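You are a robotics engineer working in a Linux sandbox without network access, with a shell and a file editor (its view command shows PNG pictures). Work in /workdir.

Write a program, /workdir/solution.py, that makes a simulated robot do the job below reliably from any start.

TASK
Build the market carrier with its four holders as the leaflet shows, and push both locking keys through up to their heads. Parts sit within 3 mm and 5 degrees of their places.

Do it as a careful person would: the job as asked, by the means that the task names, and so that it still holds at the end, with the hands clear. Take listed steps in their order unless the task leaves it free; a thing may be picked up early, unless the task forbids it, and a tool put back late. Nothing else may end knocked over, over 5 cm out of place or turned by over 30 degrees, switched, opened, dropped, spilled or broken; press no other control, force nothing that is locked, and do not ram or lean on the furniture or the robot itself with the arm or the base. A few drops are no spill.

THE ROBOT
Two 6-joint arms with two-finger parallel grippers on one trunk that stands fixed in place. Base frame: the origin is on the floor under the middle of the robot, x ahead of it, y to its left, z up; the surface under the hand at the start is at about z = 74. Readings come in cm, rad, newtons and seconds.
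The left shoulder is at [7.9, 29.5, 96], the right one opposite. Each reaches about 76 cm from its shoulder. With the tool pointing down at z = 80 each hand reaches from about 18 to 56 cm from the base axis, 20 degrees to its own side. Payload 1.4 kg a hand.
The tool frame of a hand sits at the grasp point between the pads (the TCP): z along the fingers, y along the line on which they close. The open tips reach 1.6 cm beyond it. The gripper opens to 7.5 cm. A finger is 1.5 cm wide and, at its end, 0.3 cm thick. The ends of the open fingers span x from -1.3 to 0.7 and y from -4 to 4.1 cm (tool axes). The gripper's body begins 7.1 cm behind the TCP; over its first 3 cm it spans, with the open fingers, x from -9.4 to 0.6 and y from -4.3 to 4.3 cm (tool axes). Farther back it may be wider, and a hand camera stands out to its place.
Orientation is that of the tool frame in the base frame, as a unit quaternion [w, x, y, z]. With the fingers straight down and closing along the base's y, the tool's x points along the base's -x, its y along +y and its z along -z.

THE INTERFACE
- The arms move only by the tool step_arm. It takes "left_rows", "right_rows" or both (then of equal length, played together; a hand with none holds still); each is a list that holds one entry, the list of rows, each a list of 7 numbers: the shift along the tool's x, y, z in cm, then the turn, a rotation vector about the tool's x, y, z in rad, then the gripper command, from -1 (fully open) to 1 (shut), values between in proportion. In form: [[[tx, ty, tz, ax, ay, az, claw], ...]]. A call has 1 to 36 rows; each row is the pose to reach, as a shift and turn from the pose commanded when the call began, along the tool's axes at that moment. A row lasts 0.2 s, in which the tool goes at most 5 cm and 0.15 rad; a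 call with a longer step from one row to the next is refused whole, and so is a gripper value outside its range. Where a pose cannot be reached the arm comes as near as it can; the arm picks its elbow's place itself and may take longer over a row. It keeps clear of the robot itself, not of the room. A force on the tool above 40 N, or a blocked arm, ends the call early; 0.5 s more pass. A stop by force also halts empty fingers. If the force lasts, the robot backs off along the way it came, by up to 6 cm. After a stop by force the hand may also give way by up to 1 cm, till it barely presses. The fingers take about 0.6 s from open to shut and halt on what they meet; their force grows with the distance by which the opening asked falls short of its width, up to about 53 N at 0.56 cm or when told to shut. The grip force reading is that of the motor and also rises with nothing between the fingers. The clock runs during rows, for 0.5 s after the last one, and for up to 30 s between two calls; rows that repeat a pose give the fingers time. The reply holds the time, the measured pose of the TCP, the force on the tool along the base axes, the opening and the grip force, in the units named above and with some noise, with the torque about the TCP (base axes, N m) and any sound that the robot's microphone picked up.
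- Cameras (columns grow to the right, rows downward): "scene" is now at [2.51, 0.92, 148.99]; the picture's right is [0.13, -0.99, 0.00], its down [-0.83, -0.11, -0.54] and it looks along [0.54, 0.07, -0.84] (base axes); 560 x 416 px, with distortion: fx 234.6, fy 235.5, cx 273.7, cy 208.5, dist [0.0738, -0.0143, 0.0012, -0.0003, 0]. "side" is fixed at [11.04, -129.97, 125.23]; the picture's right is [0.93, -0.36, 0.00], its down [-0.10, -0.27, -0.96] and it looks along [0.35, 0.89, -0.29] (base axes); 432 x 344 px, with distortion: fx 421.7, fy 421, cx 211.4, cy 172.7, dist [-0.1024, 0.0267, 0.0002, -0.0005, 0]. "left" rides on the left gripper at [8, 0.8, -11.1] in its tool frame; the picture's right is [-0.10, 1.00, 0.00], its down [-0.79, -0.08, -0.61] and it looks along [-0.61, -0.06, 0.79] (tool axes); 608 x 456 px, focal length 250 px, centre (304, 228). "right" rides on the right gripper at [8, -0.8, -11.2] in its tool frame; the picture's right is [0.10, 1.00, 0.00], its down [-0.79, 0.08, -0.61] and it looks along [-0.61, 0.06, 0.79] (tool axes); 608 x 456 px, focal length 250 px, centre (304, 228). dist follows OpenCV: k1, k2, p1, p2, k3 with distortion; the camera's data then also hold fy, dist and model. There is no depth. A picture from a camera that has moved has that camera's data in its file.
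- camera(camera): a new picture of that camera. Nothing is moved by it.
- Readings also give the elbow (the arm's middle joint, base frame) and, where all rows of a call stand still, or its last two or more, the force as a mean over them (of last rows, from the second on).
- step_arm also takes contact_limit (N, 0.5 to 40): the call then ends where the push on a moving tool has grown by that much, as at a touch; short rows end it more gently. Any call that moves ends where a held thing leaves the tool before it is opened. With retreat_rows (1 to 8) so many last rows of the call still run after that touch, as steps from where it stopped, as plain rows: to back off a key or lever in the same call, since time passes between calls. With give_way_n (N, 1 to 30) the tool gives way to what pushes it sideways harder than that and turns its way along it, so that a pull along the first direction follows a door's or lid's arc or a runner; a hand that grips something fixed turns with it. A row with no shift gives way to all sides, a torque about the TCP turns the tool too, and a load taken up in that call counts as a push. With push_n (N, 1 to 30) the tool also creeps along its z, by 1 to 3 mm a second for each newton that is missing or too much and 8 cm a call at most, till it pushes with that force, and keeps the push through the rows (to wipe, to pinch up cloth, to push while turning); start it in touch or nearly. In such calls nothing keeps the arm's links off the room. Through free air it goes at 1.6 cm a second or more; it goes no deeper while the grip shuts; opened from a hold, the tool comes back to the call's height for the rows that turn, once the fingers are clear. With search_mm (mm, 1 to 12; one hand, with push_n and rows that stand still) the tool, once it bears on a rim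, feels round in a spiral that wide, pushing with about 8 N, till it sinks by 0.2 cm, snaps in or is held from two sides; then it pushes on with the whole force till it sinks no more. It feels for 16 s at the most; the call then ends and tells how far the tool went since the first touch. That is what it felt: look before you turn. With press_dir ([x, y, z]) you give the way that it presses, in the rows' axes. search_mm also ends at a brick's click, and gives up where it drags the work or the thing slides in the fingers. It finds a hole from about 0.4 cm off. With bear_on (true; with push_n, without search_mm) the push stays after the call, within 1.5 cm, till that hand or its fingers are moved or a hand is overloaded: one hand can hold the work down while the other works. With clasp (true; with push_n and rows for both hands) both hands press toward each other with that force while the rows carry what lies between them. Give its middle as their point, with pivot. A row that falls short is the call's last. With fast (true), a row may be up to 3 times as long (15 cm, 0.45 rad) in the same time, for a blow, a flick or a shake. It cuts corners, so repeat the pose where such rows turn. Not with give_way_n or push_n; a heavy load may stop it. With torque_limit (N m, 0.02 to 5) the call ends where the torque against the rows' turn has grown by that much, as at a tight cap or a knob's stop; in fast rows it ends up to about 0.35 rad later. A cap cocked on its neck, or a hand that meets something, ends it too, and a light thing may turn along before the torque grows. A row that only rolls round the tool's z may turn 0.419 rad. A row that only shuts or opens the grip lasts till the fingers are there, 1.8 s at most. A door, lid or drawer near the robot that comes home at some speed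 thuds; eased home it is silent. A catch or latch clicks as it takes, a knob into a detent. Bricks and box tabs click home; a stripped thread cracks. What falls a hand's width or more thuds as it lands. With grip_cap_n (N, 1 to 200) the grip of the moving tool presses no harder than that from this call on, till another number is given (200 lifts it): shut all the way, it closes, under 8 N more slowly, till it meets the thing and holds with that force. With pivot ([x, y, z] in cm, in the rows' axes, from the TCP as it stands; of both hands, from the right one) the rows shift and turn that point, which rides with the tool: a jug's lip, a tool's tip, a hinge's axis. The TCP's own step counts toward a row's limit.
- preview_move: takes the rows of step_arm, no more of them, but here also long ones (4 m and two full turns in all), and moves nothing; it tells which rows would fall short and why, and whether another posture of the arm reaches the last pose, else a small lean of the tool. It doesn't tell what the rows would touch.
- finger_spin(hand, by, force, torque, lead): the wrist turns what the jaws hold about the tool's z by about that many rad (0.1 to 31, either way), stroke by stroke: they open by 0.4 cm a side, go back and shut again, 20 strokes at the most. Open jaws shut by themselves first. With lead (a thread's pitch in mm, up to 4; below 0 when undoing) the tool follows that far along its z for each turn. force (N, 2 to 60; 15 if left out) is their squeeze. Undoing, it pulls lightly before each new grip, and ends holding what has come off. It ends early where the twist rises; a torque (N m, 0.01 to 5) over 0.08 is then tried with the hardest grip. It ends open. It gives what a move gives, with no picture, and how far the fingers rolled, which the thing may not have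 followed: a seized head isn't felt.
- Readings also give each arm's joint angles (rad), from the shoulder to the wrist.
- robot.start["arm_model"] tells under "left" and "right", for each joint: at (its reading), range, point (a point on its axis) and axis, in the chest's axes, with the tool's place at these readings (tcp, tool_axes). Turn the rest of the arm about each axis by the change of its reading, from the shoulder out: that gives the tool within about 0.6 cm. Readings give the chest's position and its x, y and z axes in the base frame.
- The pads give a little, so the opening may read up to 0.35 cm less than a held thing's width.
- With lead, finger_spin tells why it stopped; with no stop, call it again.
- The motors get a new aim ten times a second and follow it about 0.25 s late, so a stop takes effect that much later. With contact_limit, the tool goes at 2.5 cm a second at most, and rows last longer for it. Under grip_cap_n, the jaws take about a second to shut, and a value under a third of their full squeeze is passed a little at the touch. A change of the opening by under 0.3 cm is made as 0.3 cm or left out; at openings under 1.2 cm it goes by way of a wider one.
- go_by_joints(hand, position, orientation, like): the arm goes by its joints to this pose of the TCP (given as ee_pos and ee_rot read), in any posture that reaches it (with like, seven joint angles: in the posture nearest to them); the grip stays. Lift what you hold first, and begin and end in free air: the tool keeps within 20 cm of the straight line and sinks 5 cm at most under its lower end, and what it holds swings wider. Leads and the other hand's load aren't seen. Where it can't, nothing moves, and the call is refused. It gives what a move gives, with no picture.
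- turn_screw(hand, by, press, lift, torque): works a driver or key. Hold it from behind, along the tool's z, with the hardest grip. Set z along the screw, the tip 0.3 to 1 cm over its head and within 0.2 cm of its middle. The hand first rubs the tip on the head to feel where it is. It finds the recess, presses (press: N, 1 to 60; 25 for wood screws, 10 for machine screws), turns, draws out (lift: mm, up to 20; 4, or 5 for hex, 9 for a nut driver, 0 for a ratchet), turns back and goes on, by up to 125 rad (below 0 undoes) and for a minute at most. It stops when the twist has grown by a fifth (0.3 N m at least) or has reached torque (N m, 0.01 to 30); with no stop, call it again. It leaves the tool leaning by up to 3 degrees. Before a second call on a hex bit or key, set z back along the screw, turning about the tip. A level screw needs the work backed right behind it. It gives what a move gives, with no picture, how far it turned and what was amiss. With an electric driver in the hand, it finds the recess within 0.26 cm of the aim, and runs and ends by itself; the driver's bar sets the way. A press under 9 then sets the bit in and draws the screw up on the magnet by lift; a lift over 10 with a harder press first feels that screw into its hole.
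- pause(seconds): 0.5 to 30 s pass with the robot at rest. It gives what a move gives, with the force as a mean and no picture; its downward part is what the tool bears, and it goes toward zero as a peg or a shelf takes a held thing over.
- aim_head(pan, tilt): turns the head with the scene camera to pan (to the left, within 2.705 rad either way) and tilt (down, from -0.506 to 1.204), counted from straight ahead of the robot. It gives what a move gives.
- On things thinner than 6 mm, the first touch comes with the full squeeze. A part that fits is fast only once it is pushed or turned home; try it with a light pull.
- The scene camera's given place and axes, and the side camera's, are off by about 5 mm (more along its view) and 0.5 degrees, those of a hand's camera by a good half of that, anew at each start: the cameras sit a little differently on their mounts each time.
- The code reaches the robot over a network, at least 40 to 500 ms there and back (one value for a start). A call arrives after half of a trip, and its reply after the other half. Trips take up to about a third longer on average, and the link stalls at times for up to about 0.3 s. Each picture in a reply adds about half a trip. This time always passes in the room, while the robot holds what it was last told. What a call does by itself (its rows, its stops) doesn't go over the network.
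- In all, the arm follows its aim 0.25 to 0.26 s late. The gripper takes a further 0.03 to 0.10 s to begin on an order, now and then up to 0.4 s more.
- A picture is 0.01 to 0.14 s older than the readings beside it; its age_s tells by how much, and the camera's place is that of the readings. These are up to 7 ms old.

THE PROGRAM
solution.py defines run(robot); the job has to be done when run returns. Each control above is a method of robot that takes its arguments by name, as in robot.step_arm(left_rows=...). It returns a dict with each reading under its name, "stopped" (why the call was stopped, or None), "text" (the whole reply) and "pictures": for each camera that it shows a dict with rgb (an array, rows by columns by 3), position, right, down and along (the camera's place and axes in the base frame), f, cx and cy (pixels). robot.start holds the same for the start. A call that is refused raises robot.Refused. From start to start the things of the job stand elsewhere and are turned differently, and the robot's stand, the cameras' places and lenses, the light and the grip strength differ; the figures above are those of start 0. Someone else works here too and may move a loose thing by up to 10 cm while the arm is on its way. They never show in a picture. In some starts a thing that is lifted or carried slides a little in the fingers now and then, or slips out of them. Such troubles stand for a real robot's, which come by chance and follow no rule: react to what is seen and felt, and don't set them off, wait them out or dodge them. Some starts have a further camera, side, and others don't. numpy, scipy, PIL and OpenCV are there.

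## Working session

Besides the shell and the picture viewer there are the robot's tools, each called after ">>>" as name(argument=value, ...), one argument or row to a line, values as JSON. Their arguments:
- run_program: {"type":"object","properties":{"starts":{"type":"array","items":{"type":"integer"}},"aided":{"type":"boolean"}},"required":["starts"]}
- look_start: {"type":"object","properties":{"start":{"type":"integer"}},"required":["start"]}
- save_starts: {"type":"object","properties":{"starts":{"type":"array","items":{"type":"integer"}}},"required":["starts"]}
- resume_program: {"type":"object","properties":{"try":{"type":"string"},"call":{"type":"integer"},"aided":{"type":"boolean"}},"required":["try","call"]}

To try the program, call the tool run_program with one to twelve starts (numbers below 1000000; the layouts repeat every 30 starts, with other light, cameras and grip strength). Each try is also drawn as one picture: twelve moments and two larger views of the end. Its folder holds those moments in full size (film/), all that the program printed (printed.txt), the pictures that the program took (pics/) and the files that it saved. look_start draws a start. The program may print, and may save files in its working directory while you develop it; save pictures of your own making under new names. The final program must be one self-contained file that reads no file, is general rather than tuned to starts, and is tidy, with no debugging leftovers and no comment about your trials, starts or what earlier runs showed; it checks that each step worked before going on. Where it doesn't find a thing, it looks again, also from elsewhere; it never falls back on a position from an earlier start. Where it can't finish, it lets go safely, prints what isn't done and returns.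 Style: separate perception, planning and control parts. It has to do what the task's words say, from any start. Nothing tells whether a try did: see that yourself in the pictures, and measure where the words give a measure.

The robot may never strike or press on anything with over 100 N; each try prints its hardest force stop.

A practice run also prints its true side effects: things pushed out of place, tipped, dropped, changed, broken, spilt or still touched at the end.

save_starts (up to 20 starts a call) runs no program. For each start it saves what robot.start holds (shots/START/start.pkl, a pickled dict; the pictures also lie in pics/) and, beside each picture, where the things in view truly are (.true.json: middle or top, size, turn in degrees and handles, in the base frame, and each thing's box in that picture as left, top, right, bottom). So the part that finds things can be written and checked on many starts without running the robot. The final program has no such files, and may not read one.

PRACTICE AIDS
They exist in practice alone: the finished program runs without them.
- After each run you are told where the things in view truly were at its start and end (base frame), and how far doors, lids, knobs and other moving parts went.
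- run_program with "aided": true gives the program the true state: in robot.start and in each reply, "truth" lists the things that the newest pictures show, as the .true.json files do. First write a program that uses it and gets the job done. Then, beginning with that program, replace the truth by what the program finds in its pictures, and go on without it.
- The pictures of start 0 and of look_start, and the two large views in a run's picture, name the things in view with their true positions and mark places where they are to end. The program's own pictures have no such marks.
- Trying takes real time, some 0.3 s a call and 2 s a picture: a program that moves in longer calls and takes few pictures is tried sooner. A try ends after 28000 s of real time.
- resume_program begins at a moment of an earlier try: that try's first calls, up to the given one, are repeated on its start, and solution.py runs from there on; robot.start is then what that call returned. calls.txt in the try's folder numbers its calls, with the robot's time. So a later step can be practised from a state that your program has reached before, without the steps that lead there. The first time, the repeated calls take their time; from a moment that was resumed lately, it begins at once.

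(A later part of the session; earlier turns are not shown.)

```bash
cd /workdir; cat src/d2_finder.py src/d3_stock.py src/e0_collision.py
```

```text
# ======================================================================================
# Perception: finding parts whose places aren't known
# ======================================================================================

class Outlook:
    """A picture made ready for a search: how deep it sees, and where it shows nothing but table."""

    CELL, FAR = 4, 160.0

    def __init__(self, scene, picture):
        self.picture, self.pose = picture, picture.pose
        self.screens = [s for group in scene.screens(picture).values() for s in group]
        grid = np.stack(np.meshgrid(*[np.arange(self.CELL / 2, n + self.CELL / 2, self.CELL) for n in picture.size]), -1)
        self.ends = apply(self.pose, picture.rays(grid) * self.FAR)
        self.depth = np.full(grid.shape[:2], self.FAR)
        self.cover(scene.robot_screens(picture))
        robot = cv2.dilate(np.uint8(self.depth < self.FAR), np.ones((3, 3)))
        robot = np.kron(robot, np.ones((self.CELL, self.CELL)))[:picture.size[1], :picture.size[0]] > 0
        self.bareness = cv2.distanceTransform(np.uint8((picture.warmth < 0.045) & ~robot), cv2.DIST_L2, 3)
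        self.cover(scene.furniture + [(t.shape, scene.pose(t, picture.postures), 0.1) for t in scene.known()])

    def cover(self, screens):
        for solid, T, margin in screens:
            back = inverse(T)
            entry = solid.entry(apply(back, self.pose[:3, 3]), apply(back, self.ends), margin)
            self.depth = np.minimum(self.depth, entry.reshape(self.depth.shape) * self.FAR)

    def locate(self, points):
        """Pixels and depths of points in the base frame, and whether the picture has them in sight."""
        back = np.float32(inverse(self.pose))
        local = (np.float32(points).reshape(-1, 3) @ back[:3, :3].T + back[:3, 3]).reshape(points.shape)
        pixels = self.picture.project(local)
        framed = self.picture.within(pixels) & (local[..., 2] > 3)
        rows, columns = self.picture.cells(pixels)
        return pixels, local[..., 2], framed, framed & (local[..., 2] < self.depth[rows // self.CELL, columns // self.CELL])


class Relief:
    """Points in space on which the hand cameras' pictures agree, found by laying them on one level plane after the other."""

    CELL, RISE, WINDOW = 0.14, 0.25, 2.2

    def __init__(self, outlooks, bounds):
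        (x0, x1), (y0, y1) = bounds
        self.cells = np.float32(np.meshgrid(np.arange((x1 - x0) / self.CELL), np.arange((y1 - y0) / self.CELL)))
        self.views = [(outlook, self.maps(outlook)) for outlook in outlooks if outlook.picture.camera in SIDE]
        best, heights = np.zeros((2, *self.cells.shape[1:]))
        for z in np.arange(TABLE_TOP - 0.25, TABLE_TOP + 26, self.RISE):
            agreement = self.agreement(np.array([[self.CELL, 0, x0], [0, self.CELL, y0], [0, 0, z], [0, 0, 1]]))
            best, heights = np.maximum(best, agreement), np.where(agreement > best, z, heights)
        points = np.stack([x0 + self.CELL * self.cells[0], y0 + self.CELL * self.cells[1], heights], -1)
        self.points = points[(best > 0.55) & (heights > TABLE_TOP + 0.4)]

    @staticmethod
    def maps(outlook):
        level = np.log(cv2.GaussianBlur(outlook.picture.colour, (0, 0), 0.6) + 14).mean(2)
        depth = np.kron(outlook.depth, np.ones((outlook.CELL, outlook.CELL)))[:len(level), :len(level[0])]
        return np.float32(np.dstack([level - cv2.GaussianBlur(level, (0, 0), 2.5), depth, outlook.bareness]))

    def agreement(self, plane):
        """The mean correlation of the pictures' textures on the plane; 0 where they look through it at the table."""
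        total, energy, count, against = np.zeros((4, *self.cells.shape[1:]), np.float32)
        for outlook, maps in self.views:
            local = np.float32(inverse(outlook.pose) @ plane)[:3]
            texture, depth, bareness = cv2.split(cv2.warpPerspective(maps, outlook.picture.matrix @ local, total.shape[::-1],
                                                                     flags=cv2.INTER_LINEAR | cv2.WARP_INVERSE_MAP))
            deep = local[2, 0] * self.cells[0] + local[2, 1] * self.cells[1] + local[2, 2]
            shown = (deep > 8) & (deep < np.minimum(depth + 1, 65))
            texture *= shown / np.sqrt(cv2.GaussianBlur(texture * texture, (0, 0), self.WINDOW) + 0.008 ** 2)
            total += texture
            energy += texture * texture
            count += shown
            against += shown & (bareness > 3)
        correlation = (total * total - energy) / np.maximum(count * (count - 1), 6)
        return cv2.GaussianBlur(correlation, (0, 0), self.WINDOW) * (against <= count // 6)

    def explain(self, solid, T):
        near = np.flatnonzero(np.linalg.norm(self.points - apply(T, solid.middle), axis=1) < solid.radius + 1)
        self.points = np.delete(self.points, near[solid.distance(apply(inverse(T), self.points[near])) < 0.55], 0)

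    def heaps(self):
        """The largest groups of points that lie close together, thinned out."""
        points = self.points[np.unique(np.floor(self.points / 0.35), axis=0, return_index=True)[1]]
        if not len(points):
            return []
        tree = cKDTree(points)
        labels = connected_components(tree.sparse_distance_matrix(tree, 1.6))[1]
        sizes = np.bincount(labels)
        return [points[labels == label] for label in np.argsort(-sizes)[:4] if sizes[label] >= 15]


GRAIN = 0.25
FLIPS = np.array([EYE, *(turn(axis, angle) for axis in range(3) for angle in np.arange(1, 4) * np.pi / 2)])


@functools.cache
def distance_field(shape):
    """The corner of a grid around the shape, and at each of its points the distance's slope and the distance."""
    corner = shape.low - 2.5
    grid = np.stack(np.meshgrid(*[np.arange(a, b + 2.5, GRAIN) for a, b in zip(corner, shape.high)], indexing="ij"), -1)
    distance = np.array([shape.distance(slab.reshape(-1, 3)).reshape(slab.shape[:2]) for slab in grid])
    return corner, np.float32(np.stack([*np.gradient(distance, GRAIN), distance], -1))


def surface_near(shape, points):
    """For points in the shape's frame: the normal of the surface next to each, and the distance from it."""
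    corner, field = distance_field(shape)
    cells = np.clip(np.round((points - corner) / GRAIN).astype(int), 0, np.subtract(field.shape[:3], 1))
    near = field[cells[..., 0], cells[..., 1], cells[..., 2]]
    return near[..., :3], near[..., 3] + (near[..., :3] * (points - corner - GRAIN * cells)).sum(-1)


def draped(shape, heap, rng, count=3000):
    """Poses at which the shape's upper side meets the heap of points, from random beginnings."""
    heap = heap[spread_out(heap, 120)]
    tilts = rng.normal(size=(count, 3)) * rng.choice((0.1, 0.35, 1.0), (count, 1))
    poses = (turn(2, rng.uniform(0, 2 * np.pi, count)) @ from_vector(np.c_[0 * tilts, tilts])
             @ rng.choice(shape.rests, count))
    poses[:, :3, 3] += rng.choice(heap, count) - (poses @ np.c_[rng.choice(shape.edges, count), np.ones(count)][..., None])[:, :3, 0]
    damping = np.diag(np.repeat((0.3, 0.1 * shape.radius ** 2), 3))
    for reach in (2.0, 2.0, 1.4, 1.0, 0.8, 0.6, 0.5, 0.45, 0.45):
        local = apply(inverse(poses), heap)
        normals, distances = surface_near(shape, local)
        weights = np.maximum(1 - (distances / reach) ** 2, 0) ** 2 * ((normals * poses[:, None, 2, :3]).sum(-1) > -0.45)
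        rows = np.concatenate([normals, np.cross(local - shape.middle, normals)], -1)
        weighted = np.swapaxes(rows * weights[..., None], 1, 2)
        steps = np.linalg.solve(weighted @ rows + damping, weighted @ distances[..., None])[..., 0]
        poses = poses @ shift(*shape.middle) @ from_vector(steps) @ shift(*-shape.middle)
        poses = poses[np.argsort(-weights.sum(1))[:max(600, int(0.8 * len(poses)))]]
    return poses


@functools.cache
def template(shape):
    """Some edge points of a shape, directions to see it from, and which points show from each."""
    chosen = spread_out(shape.edges, int(30 + 6 * shape.radius))
    sides = unit(np.random.default_rng(0).normal(size=(2000, 3)))
    sides = sides[spread_out(sides, 120)]
    shown = np.array([np.isinf(shape.entry(shape.middle + 60 * side, shape.edges[chosen])) for side in sides])
    return shape.edges[chosen], shape.directions[chosen], sides, shown


class Finder:
    """Searches some pictures for parts: by colour or relief first, then by edges, then by a close fit."""

    STEP = 0.6

    def __init__(self, scene, pictures, bounds, rejected=()):
        self.scene, self.bounds, self.rejected = scene, bounds, rejected
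        self.outlooks = [Outlook(scene, picture) for picture in pictures]
        self.grid = np.stack(np.meshgrid(*[np.arange(a, b, self.STEP) for a, b in bounds], [0.0], indexing="ij"), -1)[:, :, 0]
        self.layers = {}

    def admit(self, thing):
        """A thing that has just been found hides what is behind it."""
        screens = [(thing.shape, self.scene.pose(thing), -0.01)]
        for outlook in self.outlooks:
            outlook.cover(screens)
            outlook.screens += screens
        self.layers = {}

    def layer(self, height):
        """For the grid at about this height: the share of pictures that show unexplained wood; -inf where none can be."""
        index = round(height / self.STEP)
        if index not in self.layers:
            points = self.grid + UP * index * self.STEP
            framed, against, shown, support = np.zeros((4, *self.grid.shape[:2]))
            for outlook in self.outlooks:
                pixels, deep, inside, in_sight = outlook.locate(points)
                cells = outlook.picture.cells(pixels)
                framed += inside
                against += inside & (outlook.bareness[cells] > 1 + 0.7 * outlook.picture.focal[0] / np.maximum(deep, 3))
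                shown += in_sight
                explained = outlook.depth[cells[0] // outlook.CELL, cells[1] // outlook.CELL] < outlook.FAR
                support += in_sight * np.clip((outlook.picture.warmth[cells] - 0.04) / 0.1, 0, 1) * (1 - 0.55 * explained)
            possible = against <= framed // 6
            for thing in self.scene.known():
                local = apply(inverse(self.scene.pose(thing)), points[possible])
                possible[possible] = ((local < thing.shape.low + 0.5) | (local > thing.shape.high - 0.5)).any(1)
            self.layers[index] = np.where(possible, support / (shown + 0.5), -np.inf)
        return self.layers[index]

    def candidates(self, shape, rest):
        """Poses of the resting shape that the pictures' colours allow."""
        middle = apply(rest, shape.middle)
        rest = shift(-middle[0], -middle[1], TABLE_TOP) @ rest
        reach = np.linalg.norm(apply(rest, shape.corners)[:, :2], axis=1).max()
        sweep = np.pi if len(shape.twins) > 1 and abs(rest[2, 2]) > 0.99 else 2 * np.pi
        border, (rows, columns) = int(reach / self.STEP) + 2, self.grid.shape[:2]
        layers = [np.pad(self.layer(z), border, constant_values=-np.inf) for z in apply(rest, shape.inner)[:, 2]]
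        turned = turn(2, np.linspace(0, sweep, int(sweep * reach / 0.8) + 1, endpoint=False)) @ rest
        offsets = np.round(apply(turned, shape.inner)[..., :2] / self.STEP).astype(int) + border
        merits = np.array([sum(layer[i:i + rows, j:j + columns] for layer, (i, j) in zip(layers, row)) for row in offsets])
        best = np.argsort(-merits, None)[:min(8000, (merits > 0.3 * len(layers)).sum())]
        which, row, column = np.unravel_index(best, merits.shape)
        return turn(2, np.zeros(len(best)), self.grid[row, column]) @ turned[which]

    def relief(self):
        return Relief(self.outlooks, self.bounds)

    def solids(self):
        return [(t.shape, self.scene.pose(t)) for t in self.scene.known()] + [item[:2] for item in self.scene.furniture]

    def sunk(self, shape, poses):
        """How deep the shape at each pose would lie in the table or in a known thing."""
        points = apply(poses, np.vstack([shape.inner, shape.spheres[::2, :3]]))
        depths = TABLE_TOP - points[..., 2].min(1)
        for thing in self.scene.known():
            T = self.scene.pose(thing)
            near = np.linalg.norm(apply(poses, shape.middle) - apply(T, thing.shape.middle), axis=1) < shape.radius + thing.shape.radius
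            if near.any():
                depths[near] = np.maximum(depths[near], -surface_near(thing.shape, apply(inverse(T), points[near]))[1].min(1))
        return depths

    def perches(self, shape):
        """Poses of the shape, in any attitude and on anything, that the relief and the pictures' edges suggest."""
        for solid, T in self.solids():
            self.relief.explain(solid, T)
        rng, middle = self.scene.rng, shift(*shape.middle)
        poses = np.vstack([np.zeros((0, 4, 4))] + [draped(shape, heap, rng) for heap in self.relief.heaps()])
        for count, step in ((80, 0.45), (40, 0.3), (20, 0.2), (10, 0.12)):
            poses = poses[self.sunk(shape, poses) < 0.3 + step]
            poses = distinct(shape, poses[np.argsort(-self.likeness(shape, poses, 2))], 1.0, count)
            moves = np.vstack([FLIPS, from_vector(step * shape.wobble * rng.normal(size=(60, 6)))])
            poses = (poses[:, None] @ middle @ moves @ inverse(middle)).reshape(-1, 4, 4)
        return poses[self.sunk(shape, poses) < 0.45]

    def likeness(self, shape, poses, every):
        points, directions, sides, shown = template(shape)
        out = np.zeros(len(poses))
        for i in range(0, len(poses), 2000):
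            T = poses[i:i + 2000]
            here, beyond = apply(T, points[::every]), apply(T, (points + 0.1 * directions)[::every])
            for outlook in self.outlooks:
                pixels, deep, _, in_sight = outlook.locate(here)
                tangents = outlook.locate(beyond)[0] - pixels
                side = (apply(inverse(T), outlook.pose[:3, 3]) - shape.middle) @ sides.T
                near = outlook.picture.nearness(pixels, tangents, 2.0)
                out[i:i + 2000] += ((near - 0.35) * in_sight * shown[side.argmax(1), ::every]).sum(1)
        return out

    def fit(self, shape, T, spreads, own_axes=False):
        """The close fit of the shape near T, with these spreads along the base's axes or its own: (pose, fit)."""
        sights = [s for o in self.outlooks for s in [Sight(o.picture, o.pose, shape, T, o.screens)] if len(s) >= 6]
        if not sights:
            return T, None
        rows = adjoint(shift(*shape.middle) if own_axes else inverse(T) @ shift(*apply(T, shape.middle))) * spreads
        fit = Fit(sights, rows @ rows.T, self.scene.rng)
        return T @ from_vector(fit.motion), fit

    def ruled_out(self, shape, T):
        """Whether the shape at T would stand in another thing, or on nothing, or where it has turned out not to be."""
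        return (any(solid.distance(apply(inverse(place) @ T, shape.inner)).min() < -0.15 for solid, place in self.solids())
                or self.sunk(shape, T[None])[0] < -0.9
                or any(other is shape and mismatch(shape, T, place) < 2 for other, place in self.rejected))

    def judged(self, shape, poses, *freedom):
        """Yields (merit, pose) for those of the likeliest poses that stand a close fit."""
        likeness = self.likeness(shape, poses, 1)
        for start in distinct(shape, poses[np.argsort(-likeness)[:(likeness > 0).sum()]], 1.3, 6):
            T, fit = self.fit(shape, start, *freedom)
            if fit and fit.count >= 30 and fit.share > 0.55 and fit.stands() and not self.ruled_out(shape, T):
                yield fit.hits - 0.5 * fit.count, T

    def find(self, shape, anyhow=False):
        """Yields poses at which the pictures show the shape, standing or anyhow, the clearest first. Admit each before the next."""
        poses = np.vstack([self.candidates(shape, rest) for rest in (shape.rests if anyhow else shape.rests[:1])])
        poses = poses[np.argsort(-self.likeness(shape, poses, 3))[:1200]]
        while True:
            found = list(self.judged(shape, poses, np.array([0.35, 0.35, 0.08, 0.01, 0.01, 0.5 / shape.radius])))
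            if anyhow:
                found += self.judged(shape, self.perches(shape), 0.15 * shape.wobble, True)
            if not found:
                return
            T = max(found, key=lambda item: item[0])[1]
            yield T
            poses = poses[np.linalg.norm(apply(poses, shape.middle) - apply(T, shape.middle), axis=1) > 1.5]


def distinct(shape, poses, apart, count):
    """The first so many of the poses that are this far apart."""
    kept = np.zeros((0, 4, 4))
    while len(poses) and len(kept) < count:
        kept, poses = np.vstack([kept, poses[:1]]), poses[mismatch(shape, poses, poses[0]) > apart]
    return kept


def mismatch(shape, poses, T):
    """How far the shape's corners at the pose(s) lie from those at T or at its twin."""
    corners = cuboid(*np.c_[shape.low, shape.high])
    return np.min([np.linalg.norm(apply(poses, corners) - apply(T @ twin, corners), axis=-1).max(-1)
                   for twin in shape.twins], 0)
# ======================================================================================
# Perception: taking stock of the kit
# ======================================================================================

LOOSE_KIT = [("holder", HOLDER, 4), ("upright", UPRIGHT, 2), ("handle bar", BAR, 1),
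             ("seat block", BLOCK, 4), ("locking key", KEY, 2)]
NAMES = {LONG: "long divider", CROSS: "cross divider", CARD: "stall card", RACK: "rack", FLOOR: "carrier floor",
         **{shape: name for name, shape, _ in LOOSE_KIT}}
BY_SIZE = RACK, HOLDER, UPRIGHT, BAR, LONG, CROSS, BLOCK, CARD, KEY


class Stock:
    """The kit's parts in the scene, and the table and the leaflet as far as they are known."""

    def __init__(self, scene):
        self.scene = scene
        self.floor, self.rack = (scene.add(NAMES[shape], shape) for shape in (FLOOR, RACK))
        self.racked = [scene.add(NAMES[shape], shape) for shape, _ in RACK_LOAD]
        for name, shape, count in LOOSE_KIT:
            for _ in range(count):
                scene.add(name, shape)
        self.table = self.leaflet = None
        self.rejected = []

    def missing(self, shape=None):
        return [t for t in self.scene.things if not t.known and shape in (None, t.shape)]

    def reject(self, thing):
        """The thing is not where it seemed to be found."""
        self.rejected.append((thing.shape, self.scene.pose(thing)))
        thing.local = None

    def finder(self, pictures):
        middle = self.table if self.table is not None else self.scene.pose(self.floor)[:2, 3] + (8, -1)
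        return Finder(self.scene, pictures, np.c_[middle - TABLE_HALF, middle + TABLE_HALF], self.rejected)

    def find_floor(self, picture):
        for T in Finder(self.scene, [picture], ((15, 90), (-45, 45))).find(FLOOR):
            self.scene.put(self.floor, None, FLOOR.at_rest(T), lying(1.0, 0.03))
            self.scene.observe(picture)
            break
        return self.floor.known

    def find_furniture(self, pictures):
        """The table lies about the floor, and the leaflet stands behind it."""
        finder, (x, y) = self.finder(pictures), self.scene.pose(self.floor)[:2, 3]
        self.table = finder.fit(TABLE, shift(x + 8, y - 1, TABLE_TOP), np.array([2, 2, 0.1, 0.002, 0.002, 0.005]))[0][:2, 3]
        self.leaflet = finder.fit(LEAFLET, shift(x + 16.5, y, TABLE_TOP), np.array([2, 5, 0.3, 0.005, 0.02, 0.12]))[0]
        self.scene.furniture = [(LEAFLET, self.leaflet, 0.3)]

    def find_rack(self, finder):
        for T in finder.find(FULL_RACK):
            T = RACK.at_rest(T)
            self.scene.put(self.rack, None, T, lying(0.3, 0.02))
            for thing, (_, place) in zip(self.racked, RACK_LOAD):
                self.scene.put(thing, self.rack, T @ place, IN_RACK, T @ place)
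            for thing in (self.rack, *self.racked):
                finder.admit(thing)
            break

    def find_loose(self, finder, shape, anyhow):
        wanted = self.missing(shape)
        for thing, T in zip(wanted, finder.find(shape, anyhow) if wanted else ()):
            if anyhow and not shape.is_resting(T):
                self.scene.put(thing, None, T, 0.2 * shape.wobble, T @ shift(*shape.middle))
            else:
                self.scene.put(thing, None, shape.at_rest(T), lying(0.3, 0.3 / shape.radius))
            thing.surety = 0.0 if anyhow and shape in TWO_FACED else np.inf
            finder.admit(thing)

    def search(self, pictures, shapes=BY_SIZE, anyhow=True):
        """Find the missing parts of these shapes: those that stand on the table, or all however they lie."""
        shapes = [shape for shape in shapes if self.missing(shape)]
        finder = self.finder(pictures) if shapes else None
        for shape in shapes:
            if shape is RACK:
                self.find_rack(finder)
            elif self.rack.known or shape not in dict(RACK_LOAD):
                self.find_loose(finder, shape, anyhow)

    def take(self, pictures):
        """Find all parts, the large ones first: they bring the pictures into line for the small ones."""
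        self.search(pictures, BY_SIZE[:4], anyhow=False)
        self.scene.review(pictures)
        for shapes, anyhow in itertools.product((BY_SIZE[:4], BY_SIZE[4:]), (False, True)):
            self.search(pictures, shapes, anyhow)
        self.scene.review(pictures)
# ======================================================================================
# Planning: clearances and paths
# ======================================================================================

class Obstacles:
    """Oriented boxes, and the gaps that moving spheres keep from them."""

    def __init__(self, boxes):
        self.to_box = inverse(np.array([T for T, _ in boxes])).astype(np.float32)
        self.half = np.array([half for _, half in boxes], np.float32)

    def gaps(self, T, spheres, reach=4.0):
        """Least gap, at most reach, of spheres that ride on each of the poses T (n, 4, 4)."""
        T, spheres = T.astype(np.float32), spheres.astype(np.float32)
        middle = (spheres[:, :3].min(0) + spheres[:, :3].max(0)) / 2
        extent = (np.linalg.norm(spheres[:, :3] - middle, axis=1) + spheres[:, 3]).max()
        local = np.abs(apply(self.to_box, apply(T, middle)))
        box, at = np.nonzero(np.linalg.norm(np.maximum(local - self.half[:, None], 0), axis=2) < extent + reach)
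        out = np.full(len(T), reach)
        for i in range(0, len(box), 2000):
            b, a = box[i:i + 2000], at[i:i + 2000]
            rel = self.to_box[b] @ T[a]
            over = np.abs(rel[:, :3, :3] @ spheres[:, :3].T + rel[:, :3, 3:]) - self.half[b][:, :, None]
            gap = np.sqrt((np.maximum(over, 0) ** 2).sum(1)) + np.minimum(over.max(1), 0) - spheres[:, 3]
            np.minimum.at(out, a, gap.min(1))
        return out


def grown(spheres, by):
    return spheres + (0, 0, 0, by)


class Space:
    """The room that one arm has to move in, with its fingers' gap and what it carries."""

    PALM_MARGIN, LIMB_MARGIN, ROBOT_MARGIN = 0.4, 0.8, 0.5

    def __init__(self, model, boxes, robot_boxes, gap, load=None):
        self.model = model
        self.things = Obstacles(boxes)
        self.robot, self.trunk = Obstacles(robot_boxes), Obstacles(TRUNK)
        hand = hand_spheres(gap)
        self.fingers = hand[:2 * len(FINGER)]
        self.fingers[self.fingers[:, 2] < -4, 3] += self.PALM_MARGIN / 2
        self.load = load

    def hand_gaps(self, tools, reach=4.0):
        """Gaps of the hand alone at tool poses (n, 4, 4)."""
        return np.minimum(self.things.gaps(tools, self.fingers, reach),
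                          self.things.gaps(tools, grown(PALM, self.PALM_MARGIN), reach))

    def body_gaps(self, links, reach=4.0):
        """Gaps of the arm's limbs to the things, and of the whole arm to the robot."""
        gaps = [self.things.gaps(T, grown(s, self.LIMB_MARGIN), reach) for T, s in zip(links, LIMB_SPHERES)]
        outer = LIMB_SPHERES[1:] + [np.vstack([PALM, self.fingers[::4]])]
        gaps += [self.robot.gaps(T, grown(s, self.ROBOT_MARGIN), reach) for T, s in zip(links[1:], outer)]
        own_arm = Obstacles(LIMB_BOXES[0])
        gaps.append(own_arm.gaps(inverse(links[0]) @ links[3], grown(outer[-1], 0.5), reach))
        return np.min(gaps, 0)

    def gaps(self, q, reach=4.0, with_load=True):
        """Least gap of arm, hand and load at motor angles (n, 6); negative where out of reach.

        The robot keeps the hand off its trunk by where the motors have it, so that counts too.
        """
        q = np.atleast_2d(q)
        out = np.full(len(q), -1.0)
        valid = limit_margin(q) > 0
        if valid.any():
            links = self.model.links(q[valid])
            gaps = [self.hand_gaps(links[3], reach), self.body_gaps(links, reach),
                    self.trunk.gaps(link_poses(self.model.side, q[valid])[3], grown(np.vstack([PALM, self.fingers]), 0.6), reach)]
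            if with_load and self.load is not None:
                gaps += [self.things.gaps(links[3], self.load, reach), self.robot.gaps(links[3], self.load, reach)]
                gaps += [Obstacles(b).gaps(inverse(T) @ links[3], self.load, reach)
                         for T, b in zip(links[:2], LIMB_BOXES)]
            out[valid] = np.min(gaps, 0)
        return out


def between(a, b, step):
    return np.linspace(a, b, int(travel(a, b) / step) + 2)


def find_path(space, start, goal, rng, margin, tries=300):
    """Postures from start to goal joined by clear straight joint moves, or None.

    The gap asked for grows from what either end has up to the margin.
    """
    end_gaps = np.minimum(space.gaps(np.array([start, goal])), margin) - 0.15

    def clear_part(a, b):
        q = between(a, b, 1.6)
        wanted = np.minimum(margin, np.minimum(end_gaps[0] + 0.12 * travel(start, q),
                                               end_gaps[1] + 0.12 * travel(goal, q)))
        bad = np.flatnonzero((space.gaps(q, margin + 0.1) < wanted) | (limit_margin(q) <= 0))
        bad = bad[bad > 0]
        return (q[bad[0] - 1], False) if len(bad) else (b, True)

    def grow(tree, target, limit):
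        near = int(np.argmin(travel(np.array([q for q, _ in tree]), target)))
        origin = tree[near][0]
        aim = origin + (target - origin) * min(1.0, limit / max(travel(origin, target), 1e-6))
        reached, whole = clear_part(origin, aim)
        if whole or travel(origin, reached) > 1.0:
            tree.append((reached, near))
            return reached, whole
        return None, False

    def branch(tree):
        out, i = [], len(tree) - 1
        while i is not None:
            out.append(tree[i][0])
            i = tree[i][1]
        return out

    if clear_part(start, goal)[1]:
        return [start, goal]
    trees = [(start, None)], [(goal, None)]
    for tree, end in zip(trees, (start, goal)):
        above = space.model.solve(np.array([shift(z=height) for height in range(4, 24, 4)]) @ space.model.tool(end))
        for q in above:
            if limit_margin(q) < 0.05 or not grow(tree, q, np.inf)[1]:
                break
    raised = np.array([0, -0.3, -0.1, -0.1, 0, 0])
    for n in range(tries):
        a, b = trees[n % 2], trees[1 - n % 2]
        middle = start + (goal - start) * rng.uniform(-0.1, 1.1) + raised
        target = np.clip(middle + rng.normal(size=6) * (0.25 + n / 300), Q_LOW + 0.05, Q_HIGH - 0.05)
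        new, _ = grow(a, target, 22.0)
        if new is not None and grow(b, new, np.inf)[1]:
            path = branch(trees[0])[::-1] + branch(trees[1])[1:]
            break
    else:
        return None
    for _ in range(30):
        i, j = np.sort(rng.integers(0, len(path) - 1, 2))
        a = path[i] + (path[i + 1] - path[i]) * rng.uniform()
        b = path[j] + (path[j + 1] - path[j]) * rng.uniform()
        if j > i and clear_part(a, b)[1]:
            path = path[:i + 1] + [a, b] + path[j + 1:]
    short = [path[0]]
    while len(path) > 1:
        k = next((k for k in range(len(path) - 1, 1, -1) if clear_part(path[0], path[k])[1]), 1)
        path = path[k:]
        short.append(path[0])
    return short
```

```bash
cd /workdir; cat src/g0_survey.py src/g1_handling.py
```

```text
# ======================================================================================
# The job: moving about and getting to know the table
# ======================================================================================

class Explorer:
    """Moves the arms through free air and looks at things."""

    def __init__(self, robot):
        self.rig = Rig(robot)
        self.scene, self.arms = self.rig.scene, self.rig.arms
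        self.planner = Planner(self.scene, self.rig.lenses)
        self.stock = Stock(self.scene)
        self.floor = self.stock.floor
        self.excused = []

    def go(self, hand, q, short=0.0):
        """Take the arm on a clear path to these motor angles, or till so short of them."""
        arm = self.arms[hand]
        space = self.planner.space(hand, max(arm.gap, arm.opening))
        for margin in (2.2, 1.2, 0.6) if space.gaps(q, with_load=False)[0] > -0.5 else ():
            path = find_path(space, arm.q, q, self.planner.rng, margin)
            if path is not None:
                arm.follow(timed(space, path, short))
                return arm.keep_aim()
        self.planner.shunned[hand].append(arm.model.tool(q))
        raise Trouble(f"no clear path for the {hand} arm")

    def park(self, hand):
        if travel(self.arms[hand].q, PARKED) > 5:
            self.go(hand, PARKED)

    def park_both(self):
        """Either arm may stand in the other's way."""
        with contextlib.suppress(Trouble):
            self.park("left")
        self.park("right")
        self.park("left")

    def look(self, camera):
        picture = self.rig.photo(camera)
        self.scene.observe(picture)
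        return picture

    def look_from(self, hand, target, side, distance, around=10.0):
        """A picture of the target from about that side, or None where the camera can't get there."""
        for scatter in (0.15, 0.4):
            for q in self.planner.viewpoints(hand, np.asarray(target, float), side, distance, scatter, around=around)[:2]:
                with contextlib.suppress(Trouble):
                    self.go(hand, q)
                    return self.look(hand)
        return None

    def find_floor(self):
        for hand, arm in self.arms.items():
            arm.follow(np.linspace(arm.q, arm.q - (0, 0.4, 0, 0, 0, 0), 9)[1:])
            arm.opening = 0
        self.park_both()
        for pan, tilt in ((0, 0.95), (0.15, 0.85), (-0.15, 1.05)):
            self.rig.note(self.rig.robot.aim_head(pan=pan, tilt=tilt))
            picture = self.rig.photo("scene")
            if self.stock.find_floor(picture):
                return picture
        raise Trouble("the carrier floor is nowhere to be seen")

    def tour(self):
        """Pictures from high above: of the floor from several sides, then of the table's ends."""
        middle, pictures = self.scene.pose(self.floor)[:3, 3], []
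        for hand, side in SIDE.items():
            for offset, way, distance in [((0, 0), (-0.2, 0.3), 42), ((-5, 0), (-0.7, 0), 42), ((-10, 8), (0.2, 0.3), 40),
                                          ((-12, 32), (0.3, -0.3), 42), ((2, 36), (-0.6, -0.4), 44),
                                          ((12, 38), (-0.3, -0.1), 40), ((-4, 42), (-0.1, -0.4), 42), ((-16, 38), (0, 0), 40)]:
                target = middle + (offset[0], side * offset[1], 0)
                pictures.append(self.look_from(hand, target, (way[0], side * way[1], 1), distance, 14))
            self.park(hand)
        return [picture for picture in pictures if picture is not None]

    def survey(self):
        pictures = [self.find_floor(), *self.tour()]
        self.scene.review(pictures)
        self.stock.find_furniture(pictures)
        self.stock.take(pictures)
        self.planner.room = surroundings(self.stock.table) + [(self.stock.leaflet @ T, half) for T, half in LEAFLET.boxes]
        self.planner.unexplored = []
        for thing in self.scene.known():
            if thing.parent is None and thing.local[2, 2] < 0.99:
                self.confirm(thing)

    def views(self, target, distance):
        """Pictures of a place from several sides, by a free hand if one is near enough."""
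        hand = "left" if target[1] > 0 else "right"
        if self.scene.held(hand) is not None and abs(target[1]) < 22:
            hand = OTHER[hand]
        self.park(OTHER[hand])
        pictures = [self.look_from(hand, target, side, distance)
                    for side in ((-0.1, 0, 1), (0.15, 0.45, 1), (-0.55, 0, 1), (0.15, -0.45, 1))]
        return [picture for picture in pictures if picture is not None]

    def confirm(self, thing):
        """Whether new pictures bear out where a thing seems to have been found; if not, it is missing again."""
        pictures = self.views(apply(self.scene.pose(thing), thing.shape.middle), 30)
        shares = [p.fits[thing].share if thing in p.fits else 0.3 for p in pictures if thing in (*p.fits, *p.misses)]
        if sum(shares) <= 0.6 * len(shares):
            self.stock.reject(thing)
        return thing.known

    def search(self, places, boxes):
        """Look at one place after the other till no part is missing; they may stand anywhere in the boxes."""
        overview, self.stock.rejected = self.look("scene"), []
        with self.planner.supposing(boxes):
            for place in places:
                missing = self.stock.missing()
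                pictures = [overview, *self.views(place, 34)] if missing else []
                for _ in range(3 if missing else 0):
                    self.stock.search(pictures)
                    missing = [t for t in missing if t.known and t.parent is None and not self.confirm(t)]
                    if not missing:
                        break

    def search_table(self, near=None):
        """Search all of the table for what is missing, first near this place or near things of its kind."""
        missing = self.stock.missing()
        if missing:
            if near is None:
                near = np.mean([self.scene.pose(t)[:3, 3] for t in self.scene.known(missing[0].shape) or [self.floor]], 0)
            places = [np.r_[self.stock.table + (x, y), TABLE_TOP] for y in (42, 21, 0, -21, -42) for x in (-24, -6, 12)]
            self.search(sorted(places, key=lambda place: np.linalg.norm(place - near)),
                        [span(14, 110, -70, 70, 60, TABLE_TOP + max(t.shape.high[2] for t in missing))])
        if self.stock.missing():
            raise Trouble(f"a {self.stock.missing()[0].name} can't be found")

    def find_base(self, base):
        """Look for the floor or the rack, which take along what is on them. Returns a picture of it."""
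        hand = next(hand for hand in SIDE if self.scene.held(hand) is None)
        for camera in ("scene", *SIDE):
            self.scene.loosen(base, lying(4.0, 0.2))
            if base in self.look(camera).fits:
                break
        self.park_both()
        self.scene.loosen(base, lying(0.5, 0.03))
        picture = self.look_from(hand, self.scene.pose(base)[:3, 3], (-0.4, 0, 1), 38) or self.look("scene")
        if base not in picture.fits:
            base.missed = 1
            raise Trouble(f"the {base.name} can't be found")
        return picture

    def find_again(self, *things):
        """Look for things that are not where they were."""
        lost = []
        for thing in things:
            thing.missed = 0
            if thing.shape in (FLOOR, RACK):
                self.find_base(thing)
            elif thing.parent is not self.stock.rack or thing in self.find_base(thing.parent).misses:
                lost.append(thing)
        places = [apply(self.scene.pose(thing), thing.shape.middle) for thing in lost]
        boxes = [span(x - 15, x + 15, y - 15, y + 15, 60, z + thing.shape.middle[2]) for thing, (x, y, z) in zip(lost, places)]
        for thing in lost:
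            thing.local = None
        if lost:
            self.search(places, boxes)
            self.search_table(places[0])

    def heed(self, *pictures):
        """Find the things on the table that these pictures miss. Returns whether the arms had to look for any."""
        lost = {t: self.scene.pose(t) for t in self.scene.known() if t.parent is None and t not in self.excused
                and any(t in p.misses for p in pictures) and not any(t in p.fits for p in pictures)}
        self.find_again(*lost)
        self.excused += [t for t, T in lost.items() if mismatch(t.shape, self.scene.pose(t), T) < 0.7]
        return bool(lost)
# ======================================================================================
# The job: taking parts and setting them down
# ======================================================================================

IN_HAND = np.array([0.15, 0.03, 0.15, 0.02, 0.03, 0.02])
STAND_OFF = 12.0


class Handler(Explorer):
    """Handles one thing at a time; hold tells how, for as long as it is in a hand."""

    hold = None

    def tool_for(self, thing, T):
        return T @ inverse(thing.local)

    def fingers_hold(self, hold):
        """Whether the fingers are as far apart as the thing is wide; if not at once, then when they have come to rest."""
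        def as_wide():
            return abs(self.arms[hold.hand].gap - hold.width + 0.13) < 0.45

        if not as_wide():
            self.rig.note(self.rig.robot.pause(seconds=1.5))
        return as_wide()

    def watch(self, hold, *others):
        """Look at a held thing, which may have slid in the fingers; with these other cameras too.

        Losing sight of it is a mishap only once, so that it can still be put down.
        """
        thing = hold.thing
        for spreads in (SLIP, 25 * SLIP):
            if not self.fingers_hold(hold):
                raise Trouble(f"the {thing.name} has left the fingers")
            self.scene.loosen(thing, spreads, self.scene.pads(hold.hand))
            pictures = [self.look(camera) for camera in (hold.hand, *others)]
            if hold.unseen or any(thing in p.fits for p in pictures) or not any(thing in p.misses for p in pictures):
                return pictures
        hold.unseen = True
        raise Trouble(f"the {thing.name} can't be seen in the fingers")

    def gripping(self, hold):
        """The tool's pose for a hold. A part that leans in the rack is set upright, so that it doesn't jam in its slot."""
        T = self.scene.pose(hold.thing)
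        return hold.tool(turn(2, np.arctan2(T[1, 0], T[0, 0]), T[:3, 3]) if hold.thing.parent is self.stock.rack else T)

    def come_up(self, hold, short):
        """Take the open hand to where it comes at the thing from, or till so short of that."""
        arm = self.arms[hold.hand]
        arm.opening = hold.gap
        self.go(hold.hand, arm.model.solve(hold.coming @ self.gripping(hold)), short)

    def close_in(self, hold):
        arm = self.arms[hold.hand]
        for away, rounds in ((hold.coming, 3), (EYE, 2)):
            target = away @ self.gripping(hold)
            arm.glide(target)
            arm.settle(target, apply(target, PAD_MIDDLE), 0.16, rounds=rounds, plumb=0.8)

    def hold_to_plan(self, thing, T, *pictures):
        """Break off if the pictures show things elsewhere, or this one otherwise than at T."""
        if self.heed(*pictures) or separation(T, self.scene.pose(thing))[1] > 1:
            raise Trouble("a thing was not where it had been")

    def reach(self, hold):
        """Bring the open hand round the thing by sight."""
        thing, hand, planned = hold.thing, hold.hand, self.scene.pose(hold.thing)
        self.park_both()
        self.hold_to_plan(thing, planned, self.look("scene"))
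        for short in (STAND_OFF, 0.0):
            self.come_up(hold, short)
            if thing.parent is None:
                self.scene.loosen(thing, lying(0.2, 0.2 / thing.shape.radius))
            pictures = self.look(hand), self.look("scene")
            self.hold_to_plan(thing, planned, *pictures)
            if thing in pictures[0].misses and (thing.missed or not short):
                self.find_again(thing)
                raise Trouble(f"the {thing.name} was not where it had been")
        self.close_in(hold)

    def draw_off(self, hold, gap, way=None):
        """Open the fingers and take them clear of the thing."""
        arm = self.arms[hold.hand]
        arm.set_opening(gap)
        arm.glide((hold.coming if way is None else way) @ arm.tool())

    def grip(self, hold):
        self.reach(hold)
        self.arms[hold.hand].set_opening(0)
        if not self.fingers_hold(hold):
            self.draw_off(hold, hold.gap)
            self.scene.loosen(hold.thing, lying(0.5, 0.5 / hold.thing.shape.radius))
            raise Trouble(f"the fingers missed the {hold.thing.name}")

    def pick(self, hold, lift=LIFT):
        thing, arm, base = hold.thing, self.arms[hold.hand], hold.thing.parent
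        self.grip(hold)
        self.scene.put(thing, hold.hand, arm.tool() @ inverse(hold.grasp), IN_HAND, self.scene.pads(hold.hand))
        self.hold = hold
        if thing.shape is KEY and base is self.floor:
            arm.glide(self.tool_for(thing, self.scene.pose(thing) @ shift(-3)), step=0.3)
        start = arm.tool()
        arm.glide(shift(z=lift) @ start)
        if base is not None and arm.tool()[2, 3] < start[2, 3] + lift - 0.7:
            arm.glide(start, step=0.3)
            self.let_go(hold, base, self.scene.pose(thing), IN_RACK)
            raise Trouble(f"the {thing.name} jams in the {base.name}")
        self.watch(hold)

    def carry(self, hold, target):
        """Bring the held thing to the pose that target() gives. Returns False where it had to look for something instead."""
        for short in (STAND_OFF, 0.0):
            self.go(hold.hand, self.arms[hold.hand].model.solve(self.tool_for(hold.thing, target())), short)
            if self.heed(*self.watch(hold, "scene")):
                self.park(OTHER[hold.hand])
                return False
        return True

    def pass_on(self, first, T, second):
        """Bring the held thing to the pose T, and let the other hand take it over."""
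        thing, arm = first.thing, self.arms[second.hand]
        if not self.carry(first, lambda: T):
            raise Trouble("a thing was not where it had been")
        for short in (STAND_OFF, 0.0):
            self.come_up(second, short)
            self.watch(first, second.hand)
        self.close_in(second)
        arm.set_opening(0)
        gap = opening(first.width, 2 * TAKING_PLAY)
        way = self.planner.retreat(first.hand, thing, self.scene.pose(thing), inverse(thing.local), gap, 0.0, arm.q)
        if way is None or not self.fingers_hold(second):
            self.draw_off(second, second.gap)
            raise Trouble(f"the {thing.name} could not be passed on")
        self.scene.put(thing, second.hand, arm.tool() @ inverse(second.grasp), 2 * IN_HAND, self.scene.pads(second.hand))
        self.hold = second
        self.draw_off(first, gap, way)
        self.watch(second, first.hand)
        self.park(first.hand)

    def let_go(self, hold, parent, T, spreads):
        """Leave the held thing, which stays at about T."""
        thing, gap = hold.thing, opening(hold.width, LEAVING_PLAY)
        way = self.planner.retreat(hold.hand, thing, self.scene.pose(thing), inverse(thing.local), gap)
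        self.arms[hold.hand].relax()
        self.scene.put(thing, parent, T, spreads, T)
        self.hold = None
        self.draw_off(hold, gap, way)

    def set_down(self, hold, spot):
        if not self.carry(hold, lambda: shift(z=LIFT) @ spot):
            raise Trouble("a thing was not where it had been")
        self.lower(hold, spot)

    def skim(self, hold):
        """The grip through the window is weak, so a far holder is first taken nearer just over the table. Returns whether it was."""
        needed = hold.width == WINDOW_PINCH and self.gripping(hold)[0, 3] > 58
        spot = self.planner.nearer(hold) if needed else None
        if spot is not None:
            self.pick(hold, 0.5)
            self.lower(hold, spot)
        return spot is not None

    def lower(self, hold, spot):
        """Take the held thing straight to a spot on the table, and leave it there."""
        thing, arm = hold.thing, self.arms[hold.hand]
        above = self.tool_for(thing, shift(z=0.5) @ spot)
        arm.glide(above)
        arm.settle(above, spot[:3, 3], 0.1, thing.shape.radius, 3)
        arm.glide(shift(z=-0.7) @ above, step=0.3)
        self.let_go(hold, None, spot, np.full(6, 0.02) + lying(0.2, 0.03))
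        if thing in self.look(hold.hand).misses:
            self.find_again(thing)

    def push(self, hold, way):
        """Shift the hand, and the thing with it over the table."""
        arm = self.arms[hold.hand]
        tools = lines([arm.tool(), way @ arm.tool()], 0.4)
        friction = 0.5 * hold.thing.shape.weight
        arm.bear(tools, tools[:, :3, 3], np.outer(np.minimum(np.arange(len(tools)), friction), unit(way[:3, 3])))

    def shove(self, hold, way):
        """Shove a thing along the way with the shut fingers, and see where it has got to."""
        arm = self.arms[hold.hand]
        self.reach(hold)
        self.push(hold, shift(*way))
        arm.glide(*(away @ shift(*-0.5 * unit(way)) @ arm.tool() for away in (EYE, hold.coming)), step=0.3)
        self.find_again(hold.thing)

    def slide_floor(self, goal):
        """Pinch the floor between a socket and its edge, and draw it over the table."""
        floor, here = self.floor, self.scene.pose(self.floor)
        costs = {hand: self.planner.rate(hand, floor, blend(here, goal, np.linspace(0, 1, 4)), TAKING_PLAY)[None] for hand in SIDE}
        hold = self.planner.hold(floor, costs, [goal])
        if hold is None:
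            raise Trouble("no way to draw the carrier floor nearer")
        self.grip(hold)
        arm = self.arms[hold.hand]
        start = arm.tool()
        try:
            self.push(hold, goal @ inverse(here))
        finally:
            arm.relax()
            self.scene.put(floor, None, FLOOR.at_rest(arm.tool() @ inverse(start) @ self.scene.pose(floor)), lying(0.3, 0.03))
            self.draw_off(hold, hold.gap)
        if floor not in self.look(hold.hand).fits:
            self.find_again(floor)
```

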